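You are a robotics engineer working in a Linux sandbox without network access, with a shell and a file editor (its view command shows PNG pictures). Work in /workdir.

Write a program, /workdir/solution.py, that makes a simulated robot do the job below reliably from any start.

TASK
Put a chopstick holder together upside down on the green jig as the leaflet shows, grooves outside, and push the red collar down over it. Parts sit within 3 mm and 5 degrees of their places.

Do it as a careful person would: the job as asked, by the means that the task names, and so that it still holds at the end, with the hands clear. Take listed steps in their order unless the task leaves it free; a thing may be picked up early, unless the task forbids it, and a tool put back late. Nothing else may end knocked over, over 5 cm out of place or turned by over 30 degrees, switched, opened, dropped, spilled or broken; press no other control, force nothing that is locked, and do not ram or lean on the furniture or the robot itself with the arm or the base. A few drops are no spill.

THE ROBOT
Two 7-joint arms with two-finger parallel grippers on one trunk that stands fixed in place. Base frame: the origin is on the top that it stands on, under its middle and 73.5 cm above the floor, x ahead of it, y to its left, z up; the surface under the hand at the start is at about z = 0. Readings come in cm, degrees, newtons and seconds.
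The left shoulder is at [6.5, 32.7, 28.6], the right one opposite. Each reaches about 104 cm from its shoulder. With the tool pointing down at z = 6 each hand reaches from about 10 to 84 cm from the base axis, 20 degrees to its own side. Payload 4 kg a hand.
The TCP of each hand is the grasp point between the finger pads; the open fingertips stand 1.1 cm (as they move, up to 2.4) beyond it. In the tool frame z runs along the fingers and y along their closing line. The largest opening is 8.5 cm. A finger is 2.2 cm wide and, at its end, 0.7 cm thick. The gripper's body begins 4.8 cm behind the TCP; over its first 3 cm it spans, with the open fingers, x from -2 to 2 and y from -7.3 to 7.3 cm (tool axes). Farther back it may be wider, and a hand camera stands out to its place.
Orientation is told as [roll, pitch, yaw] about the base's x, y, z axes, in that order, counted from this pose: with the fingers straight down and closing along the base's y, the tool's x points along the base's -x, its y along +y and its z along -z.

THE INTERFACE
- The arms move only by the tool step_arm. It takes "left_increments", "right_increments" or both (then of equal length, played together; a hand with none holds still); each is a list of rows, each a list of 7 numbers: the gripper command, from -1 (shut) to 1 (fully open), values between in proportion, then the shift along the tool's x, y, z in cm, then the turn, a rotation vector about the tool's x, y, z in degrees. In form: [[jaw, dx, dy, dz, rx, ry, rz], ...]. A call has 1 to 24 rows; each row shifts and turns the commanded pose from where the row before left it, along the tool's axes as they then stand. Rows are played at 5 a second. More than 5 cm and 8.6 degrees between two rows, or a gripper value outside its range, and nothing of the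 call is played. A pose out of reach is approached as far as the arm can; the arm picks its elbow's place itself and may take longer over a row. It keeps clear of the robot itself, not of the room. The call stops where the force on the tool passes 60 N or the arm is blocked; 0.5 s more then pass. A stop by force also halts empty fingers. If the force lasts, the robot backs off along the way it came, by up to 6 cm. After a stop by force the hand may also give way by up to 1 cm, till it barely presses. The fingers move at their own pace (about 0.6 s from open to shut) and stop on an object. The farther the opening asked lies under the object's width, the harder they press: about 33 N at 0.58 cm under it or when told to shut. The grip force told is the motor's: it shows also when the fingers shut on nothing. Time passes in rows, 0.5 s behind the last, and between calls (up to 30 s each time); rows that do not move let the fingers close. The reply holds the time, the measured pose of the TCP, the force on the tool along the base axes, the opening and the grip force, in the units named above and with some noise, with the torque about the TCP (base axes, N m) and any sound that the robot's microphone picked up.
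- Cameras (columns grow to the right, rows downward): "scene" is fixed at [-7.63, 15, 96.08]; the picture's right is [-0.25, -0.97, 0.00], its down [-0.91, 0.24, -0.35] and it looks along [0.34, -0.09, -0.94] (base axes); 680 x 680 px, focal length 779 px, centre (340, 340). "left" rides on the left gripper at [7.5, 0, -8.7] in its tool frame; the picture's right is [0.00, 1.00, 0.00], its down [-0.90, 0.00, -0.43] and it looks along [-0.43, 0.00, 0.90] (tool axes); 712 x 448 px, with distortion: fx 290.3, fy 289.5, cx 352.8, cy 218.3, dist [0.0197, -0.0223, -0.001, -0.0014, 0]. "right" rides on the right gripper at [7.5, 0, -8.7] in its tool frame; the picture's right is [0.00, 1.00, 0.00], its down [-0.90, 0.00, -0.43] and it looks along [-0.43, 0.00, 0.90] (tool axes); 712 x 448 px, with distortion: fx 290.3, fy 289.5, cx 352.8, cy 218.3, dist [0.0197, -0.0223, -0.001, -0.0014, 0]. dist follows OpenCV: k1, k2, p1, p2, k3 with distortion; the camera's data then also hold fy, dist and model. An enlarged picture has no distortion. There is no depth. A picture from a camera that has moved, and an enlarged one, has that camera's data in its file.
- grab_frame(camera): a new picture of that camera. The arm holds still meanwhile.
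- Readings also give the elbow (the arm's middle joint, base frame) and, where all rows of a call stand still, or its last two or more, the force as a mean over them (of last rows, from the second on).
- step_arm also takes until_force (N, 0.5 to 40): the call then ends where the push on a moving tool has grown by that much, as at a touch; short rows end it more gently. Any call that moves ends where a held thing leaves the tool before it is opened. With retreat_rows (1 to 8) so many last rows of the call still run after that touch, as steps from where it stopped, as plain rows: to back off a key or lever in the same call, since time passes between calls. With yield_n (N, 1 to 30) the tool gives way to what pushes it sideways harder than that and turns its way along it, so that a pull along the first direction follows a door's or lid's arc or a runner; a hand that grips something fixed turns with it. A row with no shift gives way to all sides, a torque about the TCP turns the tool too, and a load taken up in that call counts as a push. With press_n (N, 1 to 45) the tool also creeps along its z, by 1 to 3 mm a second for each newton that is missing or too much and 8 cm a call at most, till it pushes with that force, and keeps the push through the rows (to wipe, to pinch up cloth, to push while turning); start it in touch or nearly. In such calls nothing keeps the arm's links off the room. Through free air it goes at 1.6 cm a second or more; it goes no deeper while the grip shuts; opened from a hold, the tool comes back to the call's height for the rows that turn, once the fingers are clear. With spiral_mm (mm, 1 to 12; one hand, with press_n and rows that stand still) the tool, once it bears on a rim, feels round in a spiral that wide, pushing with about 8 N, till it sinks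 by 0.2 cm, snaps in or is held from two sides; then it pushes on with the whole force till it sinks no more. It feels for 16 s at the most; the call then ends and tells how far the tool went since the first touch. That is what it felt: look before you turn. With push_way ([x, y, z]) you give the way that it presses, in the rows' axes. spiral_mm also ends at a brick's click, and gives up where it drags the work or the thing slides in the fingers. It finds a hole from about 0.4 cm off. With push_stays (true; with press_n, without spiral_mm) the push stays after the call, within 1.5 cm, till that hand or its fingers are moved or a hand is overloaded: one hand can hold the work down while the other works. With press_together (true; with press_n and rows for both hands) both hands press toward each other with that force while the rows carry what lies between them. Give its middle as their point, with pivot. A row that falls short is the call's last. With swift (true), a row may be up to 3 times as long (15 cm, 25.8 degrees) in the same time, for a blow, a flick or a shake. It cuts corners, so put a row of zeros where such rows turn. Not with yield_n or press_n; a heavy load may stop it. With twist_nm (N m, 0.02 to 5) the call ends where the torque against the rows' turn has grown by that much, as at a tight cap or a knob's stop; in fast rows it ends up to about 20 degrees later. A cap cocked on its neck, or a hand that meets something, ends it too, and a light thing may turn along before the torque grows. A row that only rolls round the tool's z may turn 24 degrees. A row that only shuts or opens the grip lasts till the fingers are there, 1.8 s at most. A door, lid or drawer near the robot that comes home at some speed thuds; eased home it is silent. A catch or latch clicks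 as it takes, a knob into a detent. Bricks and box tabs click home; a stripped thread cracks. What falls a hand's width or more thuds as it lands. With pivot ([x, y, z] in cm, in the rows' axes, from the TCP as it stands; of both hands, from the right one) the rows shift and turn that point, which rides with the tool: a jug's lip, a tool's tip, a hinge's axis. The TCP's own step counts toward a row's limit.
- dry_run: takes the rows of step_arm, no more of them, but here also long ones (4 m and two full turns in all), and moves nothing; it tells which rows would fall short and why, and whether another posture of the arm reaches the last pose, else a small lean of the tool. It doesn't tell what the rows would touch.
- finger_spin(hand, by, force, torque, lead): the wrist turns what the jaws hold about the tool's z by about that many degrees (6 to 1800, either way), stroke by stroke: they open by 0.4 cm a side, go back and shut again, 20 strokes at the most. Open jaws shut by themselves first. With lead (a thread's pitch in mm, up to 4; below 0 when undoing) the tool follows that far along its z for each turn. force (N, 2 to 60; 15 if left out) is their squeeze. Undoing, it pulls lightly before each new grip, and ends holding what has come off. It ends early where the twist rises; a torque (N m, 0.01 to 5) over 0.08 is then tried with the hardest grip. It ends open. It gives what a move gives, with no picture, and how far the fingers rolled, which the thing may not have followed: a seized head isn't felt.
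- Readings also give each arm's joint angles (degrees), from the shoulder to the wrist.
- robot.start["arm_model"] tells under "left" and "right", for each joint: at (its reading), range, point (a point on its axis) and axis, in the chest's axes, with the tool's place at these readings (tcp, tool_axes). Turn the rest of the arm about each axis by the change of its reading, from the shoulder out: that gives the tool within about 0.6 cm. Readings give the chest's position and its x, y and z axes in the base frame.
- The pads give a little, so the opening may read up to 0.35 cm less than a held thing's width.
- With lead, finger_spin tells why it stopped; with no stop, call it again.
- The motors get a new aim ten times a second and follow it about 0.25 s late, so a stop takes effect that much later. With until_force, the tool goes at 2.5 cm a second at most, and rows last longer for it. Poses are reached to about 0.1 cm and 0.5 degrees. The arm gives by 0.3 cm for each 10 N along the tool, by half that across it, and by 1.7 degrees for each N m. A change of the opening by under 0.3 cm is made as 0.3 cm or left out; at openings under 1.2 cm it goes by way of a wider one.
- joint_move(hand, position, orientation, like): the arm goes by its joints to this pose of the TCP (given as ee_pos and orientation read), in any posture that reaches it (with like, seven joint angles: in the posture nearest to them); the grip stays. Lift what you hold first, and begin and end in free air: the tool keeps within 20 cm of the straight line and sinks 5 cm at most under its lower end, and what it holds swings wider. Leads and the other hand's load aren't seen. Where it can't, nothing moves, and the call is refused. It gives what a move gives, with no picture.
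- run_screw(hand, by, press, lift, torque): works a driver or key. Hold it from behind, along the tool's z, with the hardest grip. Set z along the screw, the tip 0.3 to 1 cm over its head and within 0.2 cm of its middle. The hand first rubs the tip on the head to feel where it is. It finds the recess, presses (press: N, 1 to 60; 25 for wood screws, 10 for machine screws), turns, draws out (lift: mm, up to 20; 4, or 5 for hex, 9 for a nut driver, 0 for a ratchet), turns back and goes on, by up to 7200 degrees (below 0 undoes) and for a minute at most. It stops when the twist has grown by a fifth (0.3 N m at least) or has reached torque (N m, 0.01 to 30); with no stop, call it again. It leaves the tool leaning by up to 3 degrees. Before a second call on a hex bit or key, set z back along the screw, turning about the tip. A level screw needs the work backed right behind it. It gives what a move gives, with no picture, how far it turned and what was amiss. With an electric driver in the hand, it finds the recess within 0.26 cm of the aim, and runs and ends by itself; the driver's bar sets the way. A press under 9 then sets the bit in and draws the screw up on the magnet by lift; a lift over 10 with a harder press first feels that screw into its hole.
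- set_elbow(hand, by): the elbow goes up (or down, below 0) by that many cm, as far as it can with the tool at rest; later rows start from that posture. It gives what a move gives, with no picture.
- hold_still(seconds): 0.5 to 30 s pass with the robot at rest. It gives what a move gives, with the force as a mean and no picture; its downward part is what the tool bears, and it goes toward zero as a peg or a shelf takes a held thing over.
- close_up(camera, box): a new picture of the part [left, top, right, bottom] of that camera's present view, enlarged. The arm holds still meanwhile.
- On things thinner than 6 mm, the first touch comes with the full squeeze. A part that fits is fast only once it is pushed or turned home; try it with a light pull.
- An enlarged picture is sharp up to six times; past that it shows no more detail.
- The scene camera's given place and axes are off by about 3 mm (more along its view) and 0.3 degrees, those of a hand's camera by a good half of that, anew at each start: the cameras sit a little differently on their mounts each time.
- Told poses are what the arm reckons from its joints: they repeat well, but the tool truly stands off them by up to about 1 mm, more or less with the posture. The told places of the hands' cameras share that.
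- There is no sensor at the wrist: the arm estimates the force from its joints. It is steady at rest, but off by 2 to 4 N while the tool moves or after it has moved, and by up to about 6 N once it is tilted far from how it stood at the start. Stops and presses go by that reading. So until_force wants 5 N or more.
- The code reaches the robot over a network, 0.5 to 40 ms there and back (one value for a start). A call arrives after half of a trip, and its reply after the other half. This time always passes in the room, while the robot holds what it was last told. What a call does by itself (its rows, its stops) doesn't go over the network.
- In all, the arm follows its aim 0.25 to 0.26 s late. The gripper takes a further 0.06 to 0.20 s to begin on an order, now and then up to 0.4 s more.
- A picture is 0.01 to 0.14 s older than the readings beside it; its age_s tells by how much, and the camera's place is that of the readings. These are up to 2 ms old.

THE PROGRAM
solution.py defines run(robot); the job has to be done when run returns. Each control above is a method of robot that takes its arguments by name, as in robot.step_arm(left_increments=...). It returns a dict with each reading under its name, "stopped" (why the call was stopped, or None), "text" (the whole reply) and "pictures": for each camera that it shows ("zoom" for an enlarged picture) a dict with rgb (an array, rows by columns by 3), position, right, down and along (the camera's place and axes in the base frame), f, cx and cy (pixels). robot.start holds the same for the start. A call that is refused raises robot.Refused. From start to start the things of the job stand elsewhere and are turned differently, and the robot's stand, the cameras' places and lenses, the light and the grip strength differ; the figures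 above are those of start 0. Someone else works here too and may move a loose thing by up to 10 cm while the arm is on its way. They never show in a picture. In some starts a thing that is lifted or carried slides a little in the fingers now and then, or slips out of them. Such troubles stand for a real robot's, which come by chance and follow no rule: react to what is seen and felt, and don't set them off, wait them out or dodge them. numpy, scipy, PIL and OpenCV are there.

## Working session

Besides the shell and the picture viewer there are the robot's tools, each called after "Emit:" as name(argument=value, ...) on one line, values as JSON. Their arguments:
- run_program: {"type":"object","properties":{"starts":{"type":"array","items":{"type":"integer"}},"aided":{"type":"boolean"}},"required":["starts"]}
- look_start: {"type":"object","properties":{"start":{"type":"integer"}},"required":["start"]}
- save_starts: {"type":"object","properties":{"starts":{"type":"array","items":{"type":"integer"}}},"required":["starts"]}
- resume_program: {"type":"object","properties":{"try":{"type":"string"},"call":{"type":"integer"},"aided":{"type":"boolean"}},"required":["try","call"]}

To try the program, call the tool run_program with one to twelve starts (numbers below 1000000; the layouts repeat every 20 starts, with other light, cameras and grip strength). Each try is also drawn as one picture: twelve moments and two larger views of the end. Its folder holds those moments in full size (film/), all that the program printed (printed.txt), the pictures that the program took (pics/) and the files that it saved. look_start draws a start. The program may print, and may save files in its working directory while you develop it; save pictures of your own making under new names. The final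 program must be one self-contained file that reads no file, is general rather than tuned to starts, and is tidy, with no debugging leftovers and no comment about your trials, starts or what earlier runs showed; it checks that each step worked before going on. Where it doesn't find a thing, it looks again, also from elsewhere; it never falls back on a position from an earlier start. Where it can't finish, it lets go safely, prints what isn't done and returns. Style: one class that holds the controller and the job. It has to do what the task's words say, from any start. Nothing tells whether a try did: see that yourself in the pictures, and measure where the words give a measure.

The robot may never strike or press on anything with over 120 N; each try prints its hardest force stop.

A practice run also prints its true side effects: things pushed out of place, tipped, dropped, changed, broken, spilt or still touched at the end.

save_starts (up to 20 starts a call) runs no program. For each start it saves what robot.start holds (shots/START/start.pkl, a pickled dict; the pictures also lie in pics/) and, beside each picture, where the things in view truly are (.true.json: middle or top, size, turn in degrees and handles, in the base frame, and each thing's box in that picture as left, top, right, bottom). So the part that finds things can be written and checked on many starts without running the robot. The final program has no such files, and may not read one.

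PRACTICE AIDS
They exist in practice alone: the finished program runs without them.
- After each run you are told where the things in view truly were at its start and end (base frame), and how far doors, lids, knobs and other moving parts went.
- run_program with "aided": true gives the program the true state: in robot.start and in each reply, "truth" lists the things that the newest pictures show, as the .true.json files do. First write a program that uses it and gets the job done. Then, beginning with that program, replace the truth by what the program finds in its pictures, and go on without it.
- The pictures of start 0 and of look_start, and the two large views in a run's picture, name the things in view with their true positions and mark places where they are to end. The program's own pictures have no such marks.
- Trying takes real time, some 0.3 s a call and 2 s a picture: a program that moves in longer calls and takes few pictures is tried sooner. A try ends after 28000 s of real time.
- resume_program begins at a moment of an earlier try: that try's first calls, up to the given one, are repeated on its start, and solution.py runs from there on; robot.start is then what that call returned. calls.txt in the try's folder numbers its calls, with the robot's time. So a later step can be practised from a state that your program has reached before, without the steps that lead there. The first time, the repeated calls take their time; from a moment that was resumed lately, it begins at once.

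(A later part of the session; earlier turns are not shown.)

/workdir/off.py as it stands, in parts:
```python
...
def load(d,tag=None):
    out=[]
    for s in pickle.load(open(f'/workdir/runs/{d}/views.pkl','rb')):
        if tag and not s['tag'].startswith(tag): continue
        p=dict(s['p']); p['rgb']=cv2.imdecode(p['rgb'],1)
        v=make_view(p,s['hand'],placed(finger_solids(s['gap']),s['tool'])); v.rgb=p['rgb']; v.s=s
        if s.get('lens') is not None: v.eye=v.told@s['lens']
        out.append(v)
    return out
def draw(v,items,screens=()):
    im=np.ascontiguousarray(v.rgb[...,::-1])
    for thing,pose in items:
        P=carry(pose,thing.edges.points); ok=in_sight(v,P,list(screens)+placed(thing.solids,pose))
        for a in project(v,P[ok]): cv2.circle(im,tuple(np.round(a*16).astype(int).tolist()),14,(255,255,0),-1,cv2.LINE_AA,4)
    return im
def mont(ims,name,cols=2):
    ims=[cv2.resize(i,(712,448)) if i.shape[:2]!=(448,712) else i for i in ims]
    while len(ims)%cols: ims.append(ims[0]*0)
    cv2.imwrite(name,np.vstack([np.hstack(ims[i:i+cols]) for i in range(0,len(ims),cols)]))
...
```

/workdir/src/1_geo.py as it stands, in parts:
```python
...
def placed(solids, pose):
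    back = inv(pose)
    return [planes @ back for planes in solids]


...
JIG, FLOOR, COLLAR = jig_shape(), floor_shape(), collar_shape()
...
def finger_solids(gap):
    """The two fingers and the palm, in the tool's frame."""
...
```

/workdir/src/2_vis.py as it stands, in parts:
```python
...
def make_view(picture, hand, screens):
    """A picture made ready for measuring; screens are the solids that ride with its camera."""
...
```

```bash
cd /workdir; head -32 runs/011_start31/log.txt | cut -c1-230; head -8 runs/011_start32/log.txt | cut -c1-230; cat > show.py <<'EOF'
from off import *
TH={t.name:t for t in (JIG,FLOOR,COLLAR,NARROW,WIDE)}
d=sys.argv[1]; S=pickle.load(open(f'/workdir/runs/{d}/views.pkl','rb')); ims=[]
for a in sys.argv[2:]:
    i=int(a); s=S[i]; p=dict(s['p']); p['rgb']=cv2.imdecode(p['rgb'],1)
    v=make_view(p,s['hand'],placed(finger_solids(s['gap']),s['tool'])); v.rgb=p['rgb']
    if s.get('lens') is not None: v.eye=v.told@s['lens']
    F=s.get('fits') or (S[i+1].get('fits') if i+1<len(S) and S[i+1]['tag']==s['tag'] else None)
    im=draw(v,[(TH[F[-1][0]],F[-1][3])],F[-1][5]) if F else draw(v,[])
    cv2.putText(im,f"{i} {s['tag']} {F[-1][4] if F else 0:.2f}",(5,20),0,.6,(255,255,255),2); ims.append(im)
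mont(ims,'/workdir/v/a.png')
EOF
```

```text
28 58s v8-8 l take_stock floo[27. 15.  2.]0.65 floo[27. 15.  1.]0.35 narr[39. 23.  7.]0.54 wide[39. 13.  7.]0.72 wide[ 39. -21.   7.]0.51 wide[ 39. -32.   7.]0.34 coll[ 12. -18.   1.]0.76
28 58s v8-8 l plan ('floor', 'right', 0) 16.0
50 123s v12-14 r examine floor 0.5 None None 
50 123s v14-14 r plan ('floor', 'right', 0) 17.0
56 129s v14-16 r examine floor 0.55 None None 
  !! 56 129.1 mount/fetch RuntimeError('no floor is to be seen')
85 189s v24-24 l take_stock floo[27. 15.  2.]0.65 narr[39. 23.  7.]0.63 wide[39. 13.  7.]0.73 wide[ 39. -21.   7.]0.59 wide[ 39. -32.   7.]0.42 coll[ 12. -18.   1.]0.90
85 189s v24-24 l plan ('floor', 'right', 0) 16.0
93 212s v24-26 r examine floor 0.62 [ 0.12 -0.02 -0.18  1.39  1.48  0.19] None TRUE [-8.03 19.06  1.9 ] y-70.0 t0 err [ 0.1  -0.05 -0.3 ]
93 212s v26-26 r plan ('floor', 'right', 0) 17.0
99 222s v26-26 r pick gap 4.72
  !! 104 229.3 mount/set_floor/bring/hover/measure_grip RuntimeError('the floor is not seen in the hand')
129 269s v32-32 l take_stock floo[27. 15.  2.]0.69 floo[27. 15.  1.]0.45 narr[39. 23.  7.]0.60 narr[ 9. 36.  7.]0.34 wide[39. 13.  7.]0.70 wide[ 39. -21.   7.]0.58 wide[ 39. -32.   7.]0.39 coll[ 12. -18.   1.]0.93 coll[ 13. -17.  
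129 269s v32-32 l plan ('floor', 'right', 0) 16.0
137 290s v32-34 r examine floor 0.61 [ 0.06 -0.07 -0.05 -0.98  1.02 -0.05] None TRUE [-8.03 18.96  1.9 ] y-70.0 t0 err [ 0.1   0.04 -0.3 ]
137 290s v34-34 r plan ('floor', 'right', 0) 17.0
143 301s v34-34 r pick gap 4.75
  !! 148 307.6 mount/set_floor/bring/hover/measure_grip RuntimeError('the floor is not seen in the hand')
182 379s v43-43 l take_stock floo[27. 15.  2.]0.70 floo[27. 15.  1.]0.45 narr[39. 23.  7.]0.54 wide[39. 13.  7.]0.71 wide[ 39. -21.   7.]0.61 wide[ 39. -32.   7.]0.37 coll[ 12. -18.   1.]0.89
182 379s v43-43 l plan ('floor', 'right', 0) 16.0
190 403s v43-45 r examine floor 0.61 [ 0.09 -0.01 -0.14 -0.01  1.48 -0.03] None TRUE [-8.03 18.86  1.9 ] y-70.0 t0 err [ 0.08  0.04 -0.29]
190 403s v45-45 r plan ('floor', 'right', 0) 17.0
196 413s v45-45 r pick gap 4.72
201 420s v45-46 r measure_grip 0.57 moved 0.12 total [-0.1  -0.01 -0.02  0.09 -1.04 -0.1 ] TRUE [-0.03  0.16 15.1 ] y-90.0 t2 err [ 0.16 -0.06 -0.17]
212 431s v46-48 r inspect floor 0.7 [ 0.03 -0.01 -0.09  1.01 -2.57 -0.13] None ok=True TRUE [-0.03  0.06 12.  ] y-90.0 t0 err [ 0.06 -0.05 -0.14]
212 431s v48-48 r plan ('narrow side', 'left', 0) 16.0
237 485s v52-54 l examine narrow side 0.64 [   0.1    -0.13   -0.02    0.99   -0.39 -179.77] (-0.0, 0.04) TRUE [ 4.   27.61  7.1 ] y-90.0 t0 err [ 0.03 -0.1  -0.02]
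237 485s v54-54 l plan ('narrow side', 'left', 0) 17.0
245 504s v54-54 l pick gap 0.58
250 511s v54-55 l measure_grip 0.88 moved 0.12 total [ 0.07  0.07  0.02 -0.04  0.11  0.01] TRUE [ 0.1   4.01 11.6 ] y-180.0 t3 err [-0.1  -0.06 -0.09]
264 525s v55-57 l inspect narrow side 0.81 [-0.01 -0.03 -0.09 -0.11 -0.01  0.01] (0.03, -0.0) ok=True TRUE [-0.    3.01  7.7 ] y180.0 t3 err [ 0.03 -0.09 -0.1 ]
  !! 264 525.4 mount/fetch RuntimeError('no narrow side is to be seen')
28 58s v8-8 l take_stock floo[27. 25.  2.]0.37 narr[ 39. -21.   7.]0.54 narr[39. 33.  7.]0.47 wide[ 39. -11.   7.]0.63 wide[39. 23.  7.]0.59 coll[ 22. -27.   1.]0.82
28 58s v8-8 l plan ('floor', 'right', 0) 15.3
  !! 47 118.9 mount/fetch/examine/travel RuntimeError('the pose is out of reach of the right hand')
76 176s v21-21 l take_stock floo[ 40. -25.   2.]0.33 narr[ 39. -21.   7.]0.68 narr[39. 33.  7.]0.45 wide[ 39. -11.   7.]0.69 wide[39. 23.  7.]0.59 coll[ 22. -27.   1.]0.89
76 176s v21-21 l plan ('floor', 'right', 13) 6.6
84 206s v21-23 r examine floor 0.44 None None 
  !! 84 206.2 mount/fetch RuntimeError('no floor is to be seen')
104 242s v28-28 l take_stock floo[28. -1.  2.]0.35 floo[28. 24.  0.]0.35 narr[ 39. -22.   7.]0.60 narr[39. 33.  7.]0.49 narr[ 38. -21.   7.]0.42 narr[38. 30.  7.]0.36 wide[ 39. -11.   7.]0.70 wide[39. 23.  7.]0.62 wide[39. 20.  7.
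```

```bash
cd /workdir && cat src/1_geo.py src/2_vis.py
```

```text
"""Puts a chopstick holder together on its jig and pushes the collar down over it.

Lengths are in cm and angles in degrees. A pose is a 4 x 4 matrix. Things are found by
laying edge models of them over the pictures of the two hand cameras.
"""
from itertools import product
from types import SimpleNamespace as Record

import cv2
import numpy as np
from numpy.linalg import inv, norm
from scipy.spatial import ConvexHull
from scipy.spatial.transform import Rotation


# ---------------------------------------------------------------------------- geometry

def shift(x=0.0, y=0.0, z=0.0):
    pose = np.eye(4)
    pose[:3, 3] = x, y, z
    return pose


def turn(x=0.0, y=0.0, z=0.0):
    """The turn with this rotation vector."""
    pose = np.eye(4)
    pose[:3, :3] = cv2.Rodrigues(np.radians([x, y, z]))[0]
    return pose


def nudge(vector):
    return shift(*vector[:3]) @ turn(*vector[3:])


def offset(start, end):
    """The shift and the rotation vector that lead from one pose to another, in the axes of the first."""
    step = inv(start) @ end
    return np.r_[step[:3, 3], Rotation.from_matrix(step[:3, :3]).as_rotvec(degrees=True)]


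def carry(pose, points):
    return np.asarray(points) @ pose[:3, :3].T + pose[:3, 3]


def raised(pose, height):
    return shift(z=max(0.0, height - pose[2, 3])) @ pose


def square(half, z):
    return np.array([[half, half, z], [-half, half, z], [-half, -half, z], [half, -half, z]], float)


def box(xs, ys, zs):
    return np.array(list(product(xs, ys, zs)), float)


def ring(corners):
    return list(zip(corners, np.roll(corners, -1, axis=0)))


def solid(*corners):
    """The bounding planes of a convex body."""
    return np.unique(ConvexHull(np.vstack(corners)).equations.round(6), axis=0)


def walls(*squares):
    """The four convex walls of a square frame whose cross-section runs through these squares."""
    return [solid(*[corners[[i, (i + 1) % 4]] for corners in squares]) for i in range(4)]


def placed(solids, pose):
    back = inv(pose)
    return [planes @ back for planes in solids]


def hidden(points, eye, solids):
    """Which points have one of the solids between them and the eye."""
    covered = np.zeros(len(points), bool)
    for planes in solids:
        height = points @ planes[:, :3].T + planes[:, 3] + 0.01
        slope = (eye - points) @ planes[:, :3].T
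        cut = -height / np.where(abs(slope) < 1e-9, 1e-9, slope)
        covered |= np.where(slope < 0, cut, 0).max(1).clip(0) < np.where(slope < 0, 1, cut).min(1)
    return covered


def clearance(points, solids):
    return min((points @ planes[:, :3].T + planes[:, 3]).max(1).min() for planes in solids)


def sampled(edges, spacing, least):
    """Points along the edges with their directions, weighted so that a long edge does not outvote the rest."""
    points, directions, weights = [], [], []
    for a, b in edges:
        length = norm(b - a)
        count = max(least, round(length / spacing))
        points += [a + (b - a) * (i + 0.5) / count for i in range(count)]
        directions += [(b - a) / length] * count
        weights += [np.sqrt(min(length, 3.0) / count)] * count
    return Record(points=np.array(points), directions=np.array(directions), weights=np.array(weights))


def shape(name, edges, outline, faces, tint, solids, middle, width=None, grooved=False):
    """A thing's model: all its edges for measuring; its plainest edges, lines on its faces and its tint for finding it.

    The tint is log(red / green) and log(green / blue), less those of the table.
    """
    return Record(name=name, edges=sampled(edges, 0.35, 3), outline=sampled(outline, 1.4, 1), faces=sampled(faces, 3.5, 1),
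                  tint=np.array(tint), solids=solids, middle=shift(z=middle), width=width, grooved=grooved)


# ---------------------------------------------------------------------------- the things

BOARD_TOP, RIM_TOP, CORE_TOP, PIN_TOP = 1.8, 3.8, 11.7, 12.7
FLOOR_THICKNESS, COLLAR_THICKNESS = 0.5, 1.6
SIDE_LENGTH, SIDE_LEAN, SEAT_RADIUS = 11.8, 2.87, 3.22
SIDE_TOP = BOARD_TOP + SIDE_LENGTH
GROOVES = (3.95, 7.5, 9.07)
COLLAR_SEAT = 9.6


def jig_shape():
    """Origin on the table under the pin."""
    core, foot = square(2.425, CORE_TOP), square(2.925, BOARD_TOP)
    rim, base, mouth = square(5.175, RIM_TOP), square(5.175, BOARD_TOP), square(3.74, RIM_TOP)
    edges = ring(core) + ring(rim) + ring(base) + ring(mouth) + list(zip(core, foot)) + list(zip(rim, base))
    solids = [solid(core, foot)] + walls(rim, base, mouth, square(3.48, 3.53), square(3.57, BOARD_TOP))
    return shape('jig', edges, ring(core) + ring(rim) + ring(square(8, BOARD_TOP)), ring(square(4.4, RIM_TOP)),
                 (-0.32, 0.07), solids, 6)


def floor_shape():
    """Origin in the middle of its underside."""
    top, bottom = square(2.4, FLOOR_THICKNESS), square(2.4, 0)
    hole = np.array([carry(turn(z=angle), [0.55, 0, FLOOR_THICKNESS]) for angle in range(0, 360, 45)])
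    return shape('floor', ring(top) + ring(bottom) + ring(hole), ring(top) + ring(hole[::2]), ring(square(1.4, 0.5)),
                 (0.03, 0.13), [solid(top, bottom)], FLOOR_THICKNESS / 2, width=4.8)


def side_shape(name, foot, top, notch, notch_bottom, tint):
    """Origin in the middle of its foot, x out of the grooved face, z towards the notched end."""
    deep = SIDE_LENGTH - 0.88
    half = [(foot - 0.8, 0), (foot, 0), (top, SIDE_LENGTH), (notch, SIDE_LENGTH), (notch_bottom, deep)]
    line = np.array([(0, y, z) for y, z in half] + [(0, -y, z) for y, z in half[::-1]], float)
    front, back = line + (0.3, 0, 0), line - (0.3, 0, 0)
    edges = ring(front)[:-1] + ring(back)[:-1] + list(zip(front, back))[1:-1]
    faces = [box([0], [y], (3.5, 10.5)) for y in (0.9 - top, 0, top - 0.9)]
    solids = [solid(front[part], back[part]) for part in ([1, 4, 5, 8], [1, 2, 3, 4], [5, 6, 7, 8])]
    return shape(name, edges, ring(front)[1:-2] + ring(back)[1:-2], faces, tint, solids, SIDE_LENGTH / 2, 0.6, True)


def collar_shape():
    """Origin in the middle of its underside, x along the handles."""
    half = [(4.48, -4.48), (4.48, -1.1), (7.78, -1.1), (7.78, 1.1), (4.48, 1.1), (4.48, 4.48)]
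    bottom = np.array([(x, y, 0) for x, y in half] + [(-x, -y, 0) for x, y in half], float)
    top = bottom + (0, 0, COLLAR_THICKNESS)
    bore, throat, mouth = square(3.03, COLLAR_THICKNESS), square(3.08, 0.44), square(3.44, 0)
    edges = ring(top) + ring(bottom) + ring(bore) + ring(throat) + ring(mouth)
    solids = walls(square(4.48, 0), square(4.48, COLLAR_THICKNESS), bore, throat, mouth)
    solids += [solid(top[part], bottom[part]) for part in (slice(1, 5), slice(7, 11))]
    faces = ring(square(3.75, COLLAR_THICKNESS)) + [box((4.5 * sign, 7.5 * sign), [0], [COLLAR_THICKNESS]) for sign in (1, -1)]
    return shape('collar', edges, ring(top) + ring(bore), faces, (0.63, 0.12), solids, COLLAR_THICKNESS / 2, width=2.2)


JIG, FLOOR, COLLAR = jig_shape(), floor_shape(), collar_shape()
NARROW = side_shape('narrow side', 2.92, 2.33, 1.31, 0.93, (0.06, 0.17))
WIDE = side_shape('wide side', 3.52, 2.92, 1.63, 1.215, (0.28, 0.43))


# ---------------------------------------------------------------------------- the hand

DOWN = turn(y=180)
FULL_GAP = 8.5


def fingertip(gap):
    """How far the fingertips stand beyond the TCP at this opening."""
    return 5.384 * np.sqrt(1 - ((gap / 2 - 0.5) / 5.715) ** 2) - 2.963


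def finger_solids(gap):
    """The two fingers and the palm, in the tool's frame."""
    tip, inner = fingertip(gap), gap / 2
    solids = [solid(box((-3.8, 3.8), (-4.3, 4.3), (-7.5, -30)))]
    for sign in (1, -1):
        pad = box((-1.15, 1.15), (sign * inner, sign * (inner + 0.8)), (tip, tip - 4))
        link = box((-1.4, 1.4), (sign * (inner + 0.5), sign * (inner + 1.9)), (tip - 2.2, tip - 4))
        knuckle = box((-2, 2), (sign * 0.8, sign * (inner / 2 + 5.2)), (-5, -8))
        solids += [solid(pad, link), solid(link[1::2], knuckle)]
    return solids


CAMERA_BODY = solid(box((3, 10.5), (-3, 3), (-7, -15)))


# ---------------------------------------------------------------------------- vision

def make_view(picture, hand, screens):
    """A picture made ready for measuring; screens are the solids that ride with its camera."""
    rgb, focal = picture['rgb'], picture['f']
    matrix = np.array([[focal, 0, picture['cx'] - 0.5], [0, picture.get('fy', focal), picture['cy'] - 0.5], [0, 0, 1]])
    if picture.get('dist') is not None:
        maps = cv2.initUndistortRectifyMap(matrix, np.asarray(picture['dist']), None, matrix, rgb.shape[1::-1], cv2.CV_32F)
        rgb = cv2.remap(rgb, *maps, cv2.INTER_CUBIC, borderMode=cv2.BORDER_REPLICATE)
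    told = shift(*picture['position'])
    told[:3, :3] = Rotation.from_matrix(np.c_[picture['right'], picture['down'], picture['along']]).as_matrix()
    image = cv2.GaussianBlur(16 * np.sqrt(rgb.astype(np.float32) + 4), (0, 0), 0.9)
    dx, dy = (cv2.Sobel(image, cv2.CV_32F, i, 1 - i) / 8 for i in (1, 0))
    strongest = np.hypot(dx, dy).argmax(2)[..., None]
    dx, dy = (np.take_along_axis(d, strongest, 2)[..., 0] for d in (dx, dy))
    view = Record(hand=hand, image=image, dx=dx, dy=dy, grain=max(0.3, np.percentile(np.hypot(dx, dy), 35)),
                  matrix=matrix, told=told, eye=told, screens=screens, nearness={})
    view.blind = blind_spots(view)
    return view


def project(view, points, eye=None):
    image = carry(inv(view.eye if eye is None else eye), points) @ view.matrix.T
    return image[:, :2] / image[:, 2:].clip(0.1)


def in_sight(view, points, screens):
    pixels = project(view, points)
    inside = (pixels > 4).all(1) & (pixels < np.array(view.image.shape[1::-1]) - 5).all(1)
    return inside & ~hidden(points, view.eye[:3, 3], view.screens + screens)


def blind_spots(view):
    """The pixels that show the camera's own hand, and the picture's border."""
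    height, width = view.dx.shape
    grid = np.stack(np.meshgrid(np.arange(2, width, 4), np.arange(2, height, 4), 1), -1)
    rays = carry(view.eye, 30 * grid.reshape(-1, 3) @ inv(view.matrix).T)
    blind = np.uint8(hidden(rays, view.eye[:3, 3], view.screens)).reshape(grid.shape[:2])
    blind = cv2.resize(blind, (width, height), interpolation=cv2.INTER_NEAREST) > 0
    blind[[0, -1]] = blind[:, [0, -1]] = True
    return blind


def nearness(view, reach):
    """For eight edge directions, how much nearer than by chance each pixel lies to such an edge."""
    if reach not in view.nearness:
        edges = cv2.Canny(*[(d * 32).astype(np.int16) for d in (view.dx, view.dy)],
                          2.5 * 32 * view.grain, 4 * 32 * view.grain, L2gradient=True) > 0
        heading = np.arctan2(view.dx, -view.dy) * 8 / np.pi
        maps = []
        for k in range(8):
            alike = edges & (abs((heading - k + 4) % 8 - 4) < 0.9)
            near = (1 - cv2.distanceTransform(np.uint8(~alike), cv2.DIST_L2, 3) / reach).clip(0)
            maps.append(near - cv2.blur(near, (8 * reach + 1,) * 2))
        view.nearness[reach] = np.where(view.blind, np.nan, maps)
    return view.nearness[reach]


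def likeness(view, tint):
    """How like a tint each pixel of a wide view is, in the same form as nearness."""
    chroma = -2 * np.diff(np.log(cv2.GaussianBlur(view.image, (0, 0), 1).clip(1)))
    chroma -= np.median(chroma[:200, 150:-150], axis=(0, 1))
    like = np.exp(-(norm(chroma - tint, axis=2) / (0.05 + 0.35 * norm(tint))) ** 2)
    return np.broadcast_to(np.where(view.blind, np.nan, np.float32(like)), (8, *like.shape))


def rate(views, charts, marks, poses, shown=None):
    """The mean of each view's chart under the marks of a model, for each of many poses."""
    total, count = np.zeros(len(poses)), np.zeros(len(poses))
    for i, (view, chart) in enumerate(zip(views, charts)):
        keep = slice(None) if shown is None else shown[i]
        points, directions = np.float32(marks.points[keep].T), np.float32(marks.directions[keep].T)
        weights, camera = np.float32(marks.weights[keep] ** 2), view.matrix @ inv(view.eye)[:3]
        for first in range(0, len(poses), 2000):
            batch = slice(first, first + 2000)
            rows = np.float32(camera @ poses[batch]).transpose(1, 0, 2)
            x, y, z = rows[..., :3] @ points + rows[..., 3:]
            dx, dy, dz = rows[..., :3] @ directions
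            x, y = x / z.clip(0.1), y / z.clip(0.1)
            heading = np.int32(np.arctan2(dy - y * dz, dx - x * dz) * np.float32(8 / np.pi) + 8.5) & 7
            row, column = np.int32(y + 0.5).clip(0, chart.shape[1] - 1), np.int32(x + 0.5).clip(0, chart.shape[2] - 1)
            value = chart[heading, row, column]
            total[batch] += np.nan_to_num(value) @ weights
            count[batch] += ~np.isnan(value) @ weights
    return total / (count + 0.1 * count.max() + 1e-9)


def nearest_edges(view, pixels, normals, reach):
    """The way from each pixel along its normal to the picture's likeliest edge, and whether there is one."""
    steps = np.arange(-reach - 1.5, reach + 1.6, 0.5)
    profile = 0
    for aside in (-2, 0, 2):
        spots = pixels[:, None] + steps[:, None] * normals[:, None] + aside * (normals[:, None, ::-1] * (1, -1))
        profile = profile + cv2.remap(view.image, np.float32(spots), None, cv2.INTER_LINEAR, borderMode=cv2.BORDER_REPLICATE)
    slope = abs(profile[:, 2:] - profile[:, :-2]).max(2) / 3
    before, peak, after, steps = slope[:, :-2], slope[:, 1:-1], slope[:, 2:], steps[2:-2]
    merit = (peak > before) * (peak >= after) * (peak > 2.5 * view.grain) * peak.clip(0, 8) * np.exp(-(steps / reach) ** 2)
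    best = np.arange(len(pixels)), merit.argmax(1)
    between = 0.25 * (after - before)[best] / (2 * peak - before - after)[best].clip(1e-6)
    return steps[best[1]] + between.clip(-0.25, 0.25), merit.max(1) > 0


def refine(views, thing, pose, pivot, slack, screens=(), lens_slack=()):
    """Lays a model's edges on those of the views.

    The pose may give by about slack, in the axes of the pivot; with lens_slack the camera's mount may give too.
    The result holds the pose, the change of the mount, the pixels that match and their share of those in sight.
    """
    marks, slack = thing.edges, np.r_[slack, lens_slack]
    rest, change = inv(pivot) @ pose, np.zeros(len(slack))

    def unpack(vector):
        return pivot @ nudge(vector[:6]) @ rest, nudge(vector[6:]) if len(lens_slack) else np.eye(4)

    def misfit(vector):
        where, lens = unpack(vector)
        points = carry(where, marks.points)
        return np.concatenate([((project(view, points[which], view.eye @ lens) - spots) * normals).sum(1)
                               for view, which, spots, normals in matches])

    for reach in (6, 4, 3, 2):
        pose, lens = unpack(change)
        points, ahead = carry(pose, marks.points), carry(pose, marks.points + 0.01 * marks.directions)
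        matches, shown = [], 0
        for view in views:
            which = np.flatnonzero(in_sight(view, points, list(screens) + placed(thing.solids, pose)))
            if len(which):
                pixels = project(view, points[which], view.eye @ lens)
                along = project(view, ahead[which], view.eye @ lens) - pixels
                normals = along[:, ::-1] * (1, -1) / norm(along, axis=1, keepdims=True).clip(1e-9)
                way, found = nearest_edges(view, pixels, normals, reach)
                matches.append((view, which[found], (pixels + way[:, None] * normals)[found], normals[found]))
                shown += len(which)
        if shown < 20:
            return Record(pose=pose, lens=lens, share=0.0)
        weights = np.concatenate([marks.weights[which] for _, which, _, _ in matches])
        for _ in range(3):
            error = misfit(change)
            slopes = np.array([(misfit(change + 1e-3 * unit) - error) / 1e-3 for unit in np.eye(len(change))]).T
            trust = weights / np.sqrt(1 + (error / (0.4 * reach)) ** 2)
            change = change - np.linalg.lstsq(np.r_[slopes * trust[:, None], np.diag(1 / slack)],
                                              np.r_[error * trust, change / slack], rcond=None)[0]
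    pose, lens = unpack(change)
    return Record(pose=pose, lens=lens, share=np.sum(abs(misfit(change)) < 1.2) / shown)


def match(views, thing, pose, pivot, trials, slack, screens=()):
    """Measures a thing near a pose: tries a grid of changes (six lists of values), then refines the best."""
    changes = np.array(list(product(*trials)), float)
    steps = np.tile(np.eye(4), (len(changes), 1, 1))
    steps[:, :3, :3] = Rotation.from_rotvec(changes[:, 3:], degrees=True).as_matrix()
    steps[:, :3, 3] = changes[:, :3]
    poses = pivot @ steps @ inv(pivot) @ pose
    points = carry(pose, thing.edges.points)
    shown = [in_sight(view, points, list(screens) + placed(thing.solids, pose)) for view in views]
    best = rate(views, [nearness(view, 7) for view in views], thing.edges, poses, shown).argmax()
    return refine(views, thing, poses[best], pivot @ steps[best], slack, screens)


def groove_contrast(views, side, pose):
    """How much darker than their surroundings the lines are where the grooves belong; None if that face is not seen."""
    lines = np.array([carry(pose, box([0.3], np.linspace(-2, 2, 9), np.add(GROOVES, aside))) for aside in (0, -0.5, 0.5)])
    contrasts = []
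    for view in views:
        sight = view.eye[:3, 3] - pose[:3, 3]
        if sight @ pose[:3, 0] > 0.12 * norm(sight):
            seen = in_sight(view, lines[0], placed(side.solids, pose))
            spots = np.float32([project(view, line) for line in lines])
            line, below, above = cv2.remap(view.image, spots, None, cv2.INTER_LINEAR).sum(2).clip(1)
            contrasts += list((1 - 2 * line / (below + above))[seen])
    return np.median(contrasts) if len(contrasts) > 5 else None


def search(views, thing, attitudes, screens=()):
    """Likely poses of a thing anywhere on the table, best first. Attitudes are the ways it may rest at the origin."""
    spots = box(np.arange(0, 54, 0.6), np.arange(-44, 64, 0.6), [0])
    tints, poses, scores = [likeness(view, thing.tint) for view in views], [], []
    for attitude in attitudes:
        spread = np.tile(attitude, (len(spots), 1, 1))
        spread[:, :3, 3] += spots
        colour = rate(views, tints, thing.faces, spread)
        likely = colour.argsort()[-1000:]
        poses.append(spread[likely])
        scores.append(colour[likely])
    poses = np.vstack(poses)
    scores = np.sqrt(np.concatenate(scores)) * rate(views, [nearness(view, 4) for view in views], thing.outline, poses)
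    middles, found = (poses @ thing.middle)[:, :3, 3], []
    for _ in range(5):
        best = scores.argmax()
        scores[norm(middles - middles[best], axis=1) < 2] = -1
        steps = np.linspace(-0.3, 0.3, 3)
        fit = match(views, thing, poses[best], shift(*middles[best]), (steps, steps, [0], [0], [0], 15 * steps),
                    (1, 1, 0.1, 0.5, 0.5, 10), screens)
        fit.merit = fit.share * np.sqrt(rate(views, tints, thing.faces, fit.pose[None])[0])
        found.append(fit)
    return sorted(found, key=lambda fit: -fit.merit)


def calibrate(views, jig, screens=()):
    """Measures the jig and the camera's true mount together, from views all round it."""
    steps = np.linspace(-0.75, 0.75, 7)
    singles = [match([view], JIG, jig, jig, (steps, steps, (-0.3, 0, 0.3), [0], [0], (-2, 0, 2)),
                     (1, 1, 1, 0.1, 0.1, 3), screens).pose for view in views]
    equations = np.vstack([np.c_[-view.eye[:3, :3], np.eye(3, 2)] for view in views])
    *mount, x, y = np.linalg.lstsq(equations, np.concatenate([pose[:3, 3] for pose in singles]), rcond=None)[0]
    jig = shift(x, y) @ turn(z=np.median([offset(np.eye(4), pose)[5] for pose in singles]))
    for view in views:
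        view.eye = view.eye @ shift(*mount)
    fit = refine(views, JIG, jig, jig, (1, 1, 0.02, 0.1, 0.1, 3), screens, lens_slack=np.full(6, 0.3))
    fit.lens = inv(views[0].told) @ views[0].eye @ fit.lens
    return fit
```

```bash
cd /workdir && cat src/3_ctl.py
```

```text
# ---------------------------------------------------------------------------- the robot and its job

SIDE_OF = {'left': 1, 'right': -1}
SHOULDER = np.array([6.0, 33.0, 28.6])
CAMERA = shift(7.5, 0, -8.7) @ turn(y=-25.5) @ turn(z=90)
CAMERA_FOCAL, CAMERA_CENTRE, CAMERA_SIZE = 290.0, np.array([353, 218]), np.array([712, 448])
TRAVEL_HEIGHT, LOOK_HEIGHT = 25.0, 19.0
ATTEMPTS = 6

# The collar's way over the sides' tops: shift towards the dipped corner, height over the tops, tilt about each axis.
SCOOP = ((0.5, 1.8, 8.5), (0.5, 0.35, 8.5), (-0.25, 0.35, 8.5), (-0.25, 0.1, 4.2), (-0.22, -0.25, 0), (0, -0.8, 0))


class Assembler:
    """Drives one hand at a time while the other is parked. A step that fails raises RuntimeError."""

    def __init__(self, robot):
        self.robot, self.reading = robot, robot.start
        self.arms, self.chest = robot.start['arm_model'], np.array(robot.start['chest position'])
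        self.hand = 'left'
        self.aim = {hand: self.measured(hand) for hand in SIDE_OF}
        self.opening = dict.fromkeys(SIDE_OF, FULL_GAP)
        self.lens = {}
        self.held = None
        self.jig = None
        self.jig_from = {}
        self.overview = []
        self.surveys = 0
        self.failed_grasps = []
        self.loose = []
        self.mounted = []

    # ------------------------------------------------------------------------ arms

    def measured(self, hand=None):
        hand = hand or self.hand
        pose = shift(*self.reading[hand + '_ee_pos'])
        pose[:3, :3] = Rotation.from_euler('xyz', self.reading[hand + '_orientation'], degrees=True).as_matrix()
        return pose @ DOWN

    def gap(self):
        return float(np.clip(self.reading[self.hand + '_finger_gap'], 0, FULL_GAP))

    def forward(self, hand, joints):
        """The tool's pose at these joint angles, with a point on each joint's axis and the axes."""
        arm, link = self.arms[hand], shift(*self.chest)
        points, axes = [], []
        for point, axis, angle in zip(np.array(arm['point']), np.array(arm['axis']), joints - arm['at']):
            points.append(carry(link, point))
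            axes.append(link[:3, :3] @ axis)
            link = link @ shift(*point) @ turn(*(axis * angle)) @ shift(*-point)
        tool = shift(*arm['tcp'])
        tool[:3, :3] = np.transpose(arm['tool_axes'])
        return link @ tool, np.array(points), np.array(axes)

    def posture(self, hand, pose):
        """The elbow-up joint angles for a pose and their least distance from a limit, negative if out of reach."""
        sign, free = -SIDE_OF[hand], [0, 1, 3, 4, 5, 6]
        wrist = carry(pose, [0, 0, -31]) - SHOULDER * (1, -sign, 1)
        bearing, yaw = np.degrees([np.arctan2(wrist[1], wrist[0]), np.arctan2(-pose[0, 1], pose[1, 1])])
        joints = np.array([sign * bearing, 20, 0, 90, 0, 70, sign * (yaw - bearing + 180)])
        limits = np.array(self.arms[hand]['range'])
        limits[[1, 3], 0] = -22, 22
        for _ in range(25):
            tool, points, axes = self.forward(hand, joints)
            twist = Rotation.from_matrix(pose[:3, :3] @ tool[:3, :3].T).as_rotvec()
            error = np.r_[pose[:3, 3] - tool[:3, 3], 30 * twist]
            if norm(error) < 0.05:
                joints = (joints + 180) % 360 - 180
                return joints, min((joints - limits[:, 0]).min(), (limits[:, 1] - joints).min())
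            slopes = np.c_[np.cross(axes, tool[:3, 3] - points), 30 * axes][free]
            step = np.degrees(np.linalg.solve(slopes @ slopes.T + 4 * np.eye(6), slopes @ error))
            joints[free] += step * 20 / max(20, abs(step).max())
        return joints, -90.0

    def margin(self, hand, poses):
        """The least room that the joints have at these poses; more than enough counts as enough."""
        least = 10.0
        for pose in poses:
            least = min(least, self.posture(hand, pose)[1]) if least > 0 else least
        return least

    def take_reading(self, reading, aim):
        """Notes a move's outcome and tells whether it ran to its end."""
        self.reading = reading
        self.aim[self.hand] = self.measured() if reading['stopped'] else aim
        if self.held and self.gap() < self.held.thing.width / 2:
            name, self.held = self.held.thing.name, None
            raise RuntimeError(f'the {name} slipped out of the fingers')
        return not reading['stopped']

    def play(self, poses, **options):
        for first in range(0, len(poses), 24):
            path = [self.aim[self.hand]] + poses[first:first + 24]
            jaw = 2 * self.opening[self.hand] / FULL_GAP - 1
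            rows = [[float(jaw), *offset(a, b).tolist()] for a, b in zip(path, path[1:])]
            if not self.take_reading(self.robot.step_arm(**{self.hand + '_increments': rows}, **options), path[-1]):
                return False
        return True

    def line(self, target, step):
        start = self.aim[self.hand]
        way = offset(start, target)
        count = int(max(1, np.ceil(norm(way[:3]) / step), np.ceil(norm(way[3:]) / min(8, 8 * step))))
        return [start @ nudge(way * (i + 1) / count) for i in range(count)]

    def feel(self, target, force=7, step=0.4):
        """Moves straight to the target unless something is touched; tells whether it got there."""
        return self.play(self.line(target, step), until_force=force)

    def move(self, target, step=3.0):
        """Moves straight to the target, through free air."""
        if not self.play(self.line(target, step)):
            raise RuntimeError(f"the {self.hand} hand was stopped: {self.reading['stopped']}")
        self.confirm(target)

    def confirm(self, target):
        miss = offset(target, self.measured())
        if norm(miss[:3]) > 1 or norm(miss[3:]) > 3:
            self.aim[self.hand] = self.measured()
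            raise RuntimeError(f'the {self.hand} hand did not reach its pose')

    def jaws(self, opening):
        self.opening[self.hand] = opening
        self.play([self.aim[self.hand]])

    def release(self, opening):
        self.held = None
        self.jaws(opening)

    def travel(self, target, height=TRAVEL_HEIGHT):
        """Goes to the target above everything on the table, by the joints unless it is close by."""
        here, over = self.aim[self.hand], raised(target, height)
        joints, margin = self.posture(self.hand, over)
        if margin < 0:
            raise RuntimeError(f'the pose is out of reach of the {self.hand} hand')
        near = abs(joints - self.reading[self.hand + '_joint angles']).max() < 35
        if near and not self.held and min(here[2, 3], target[2, 3]) > LOOK_HEIGHT - 1:
            return self.move(target)
        self.rise(height)
        if near:
            self.move(over)
        else:
            angles = Rotation.from_matrix((over @ DOWN)[:3, :3]).as_euler('xyz', degrees=True)
            self.take_reading(self.robot.joint_move(hand=self.hand, position=over[:3, 3].tolist(),
                                                    orientation=angles.tolist(), like=joints.tolist()), over)
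            self.confirm(over)
        if target[2, 3] < height:
            self.move(target)

    def rise(self, height):
        if self.aim[self.hand][2, 3] < height - 1:
            self.move(raised(self.aim[self.hand], height))

    def park(self):
        sign = SIDE_OF[self.hand]
        rest = shift(27, 8 + 43 * sign, 44) @ turn(z=90 * sign) @ DOWN
        if norm(offset(rest, self.aim[self.hand])) > 1:
            self.rise(TRAVEL_HEIGHT + 5)
            self.travel(rest)

    def use(self, hand):
        """Makes way for this hand and makes it the working one."""
        if hand != self.hand:
            self.park()
            self.hand = hand

    # ------------------------------------------------------------------------ cameras

    def picture(self, points=None):
        """A view from the working hand at rest, enlarged around the points if there are any."""
        self.take_reading(self.robot.hold_still(seconds=0.5), self.aim[self.hand])
        if points is None:
            picture = self.robot.grab_frame(camera=self.hand)['pictures'][self.hand]
        else:
            rays = carry(inv(self.measured() @ CAMERA), points)
            pixels = (rays[:, :2] / rays[:, 2:].clip(1) * CAMERA_FOCAL + CAMERA_CENTRE).clip(0, CAMERA_SIZE)
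            size = CAMERA_SIZE * np.clip(((np.ptp(pixels, axis=0) + 40) / CAMERA_SIZE).max(), 0.25, 0.9)
            corner = ((pixels.min(0) + pixels.max(0) - size) / 2).clip(0, CAMERA_SIZE - size)
            frame = [int(value) for value in (*corner, *(corner + size))]
            picture = self.robot.close_up(camera=self.hand, box=frame)['pictures']['zoom']
        view = make_view(picture, self.hand, placed(finger_solids(self.gap()), self.measured()))
        view.eye = view.told @ self.lens.get(self.hand, np.eye(4))
        return view

    def survey(self):
        """Takes wide pictures of the whole table, from other places each time."""
        ahead, aside = ((28, 0), (33, 7), (30, -7))[self.surveys % 3]
        self.surveys += 1
        self.overview = []
        for hand in sorted(SIDE_OF, key=lambda name: name != self.hand):
            self.use(hand)
            self.jaws(FULL_GAP)
            for out, pitch in (32, 20), (32, -8), (8, -8), (8, 20):
                pose = shift(ahead, 8 + SIDE_OF[hand] * out + aside, 36) @ turn(y=pitch) @ DOWN
                if self.margin(hand, [pose]) > 0:
                    self.travel(pose)
                    self.overview.append(self.picture())

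    @staticmethod
    def lookouts(thing, pose, grasp):
        """Two places, with the tool turned as for the grasp, from which the camera sees the thing past the fingers."""
        points = carry(pose, thing.edges.points)
        target = grasp.copy()
        target[:3, 3] = np.average(points, axis=0, weights=1 + points[:, 2] - points[:, 2].min())
        back = max(LOOK_HEIGHT - target[2, 3], 12)
        return [target @ shift(0.2 * back - 5.8, aside, -back) for aside in (-5, 5)]

    def look(self, thing, pose, grasp):
        views = []
        for lookout in self.lookouts(thing, pose, grasp):
            self.travel(lookout)
            views.append(self.picture(carry(pose, thing.edges.points)))
        return views
```

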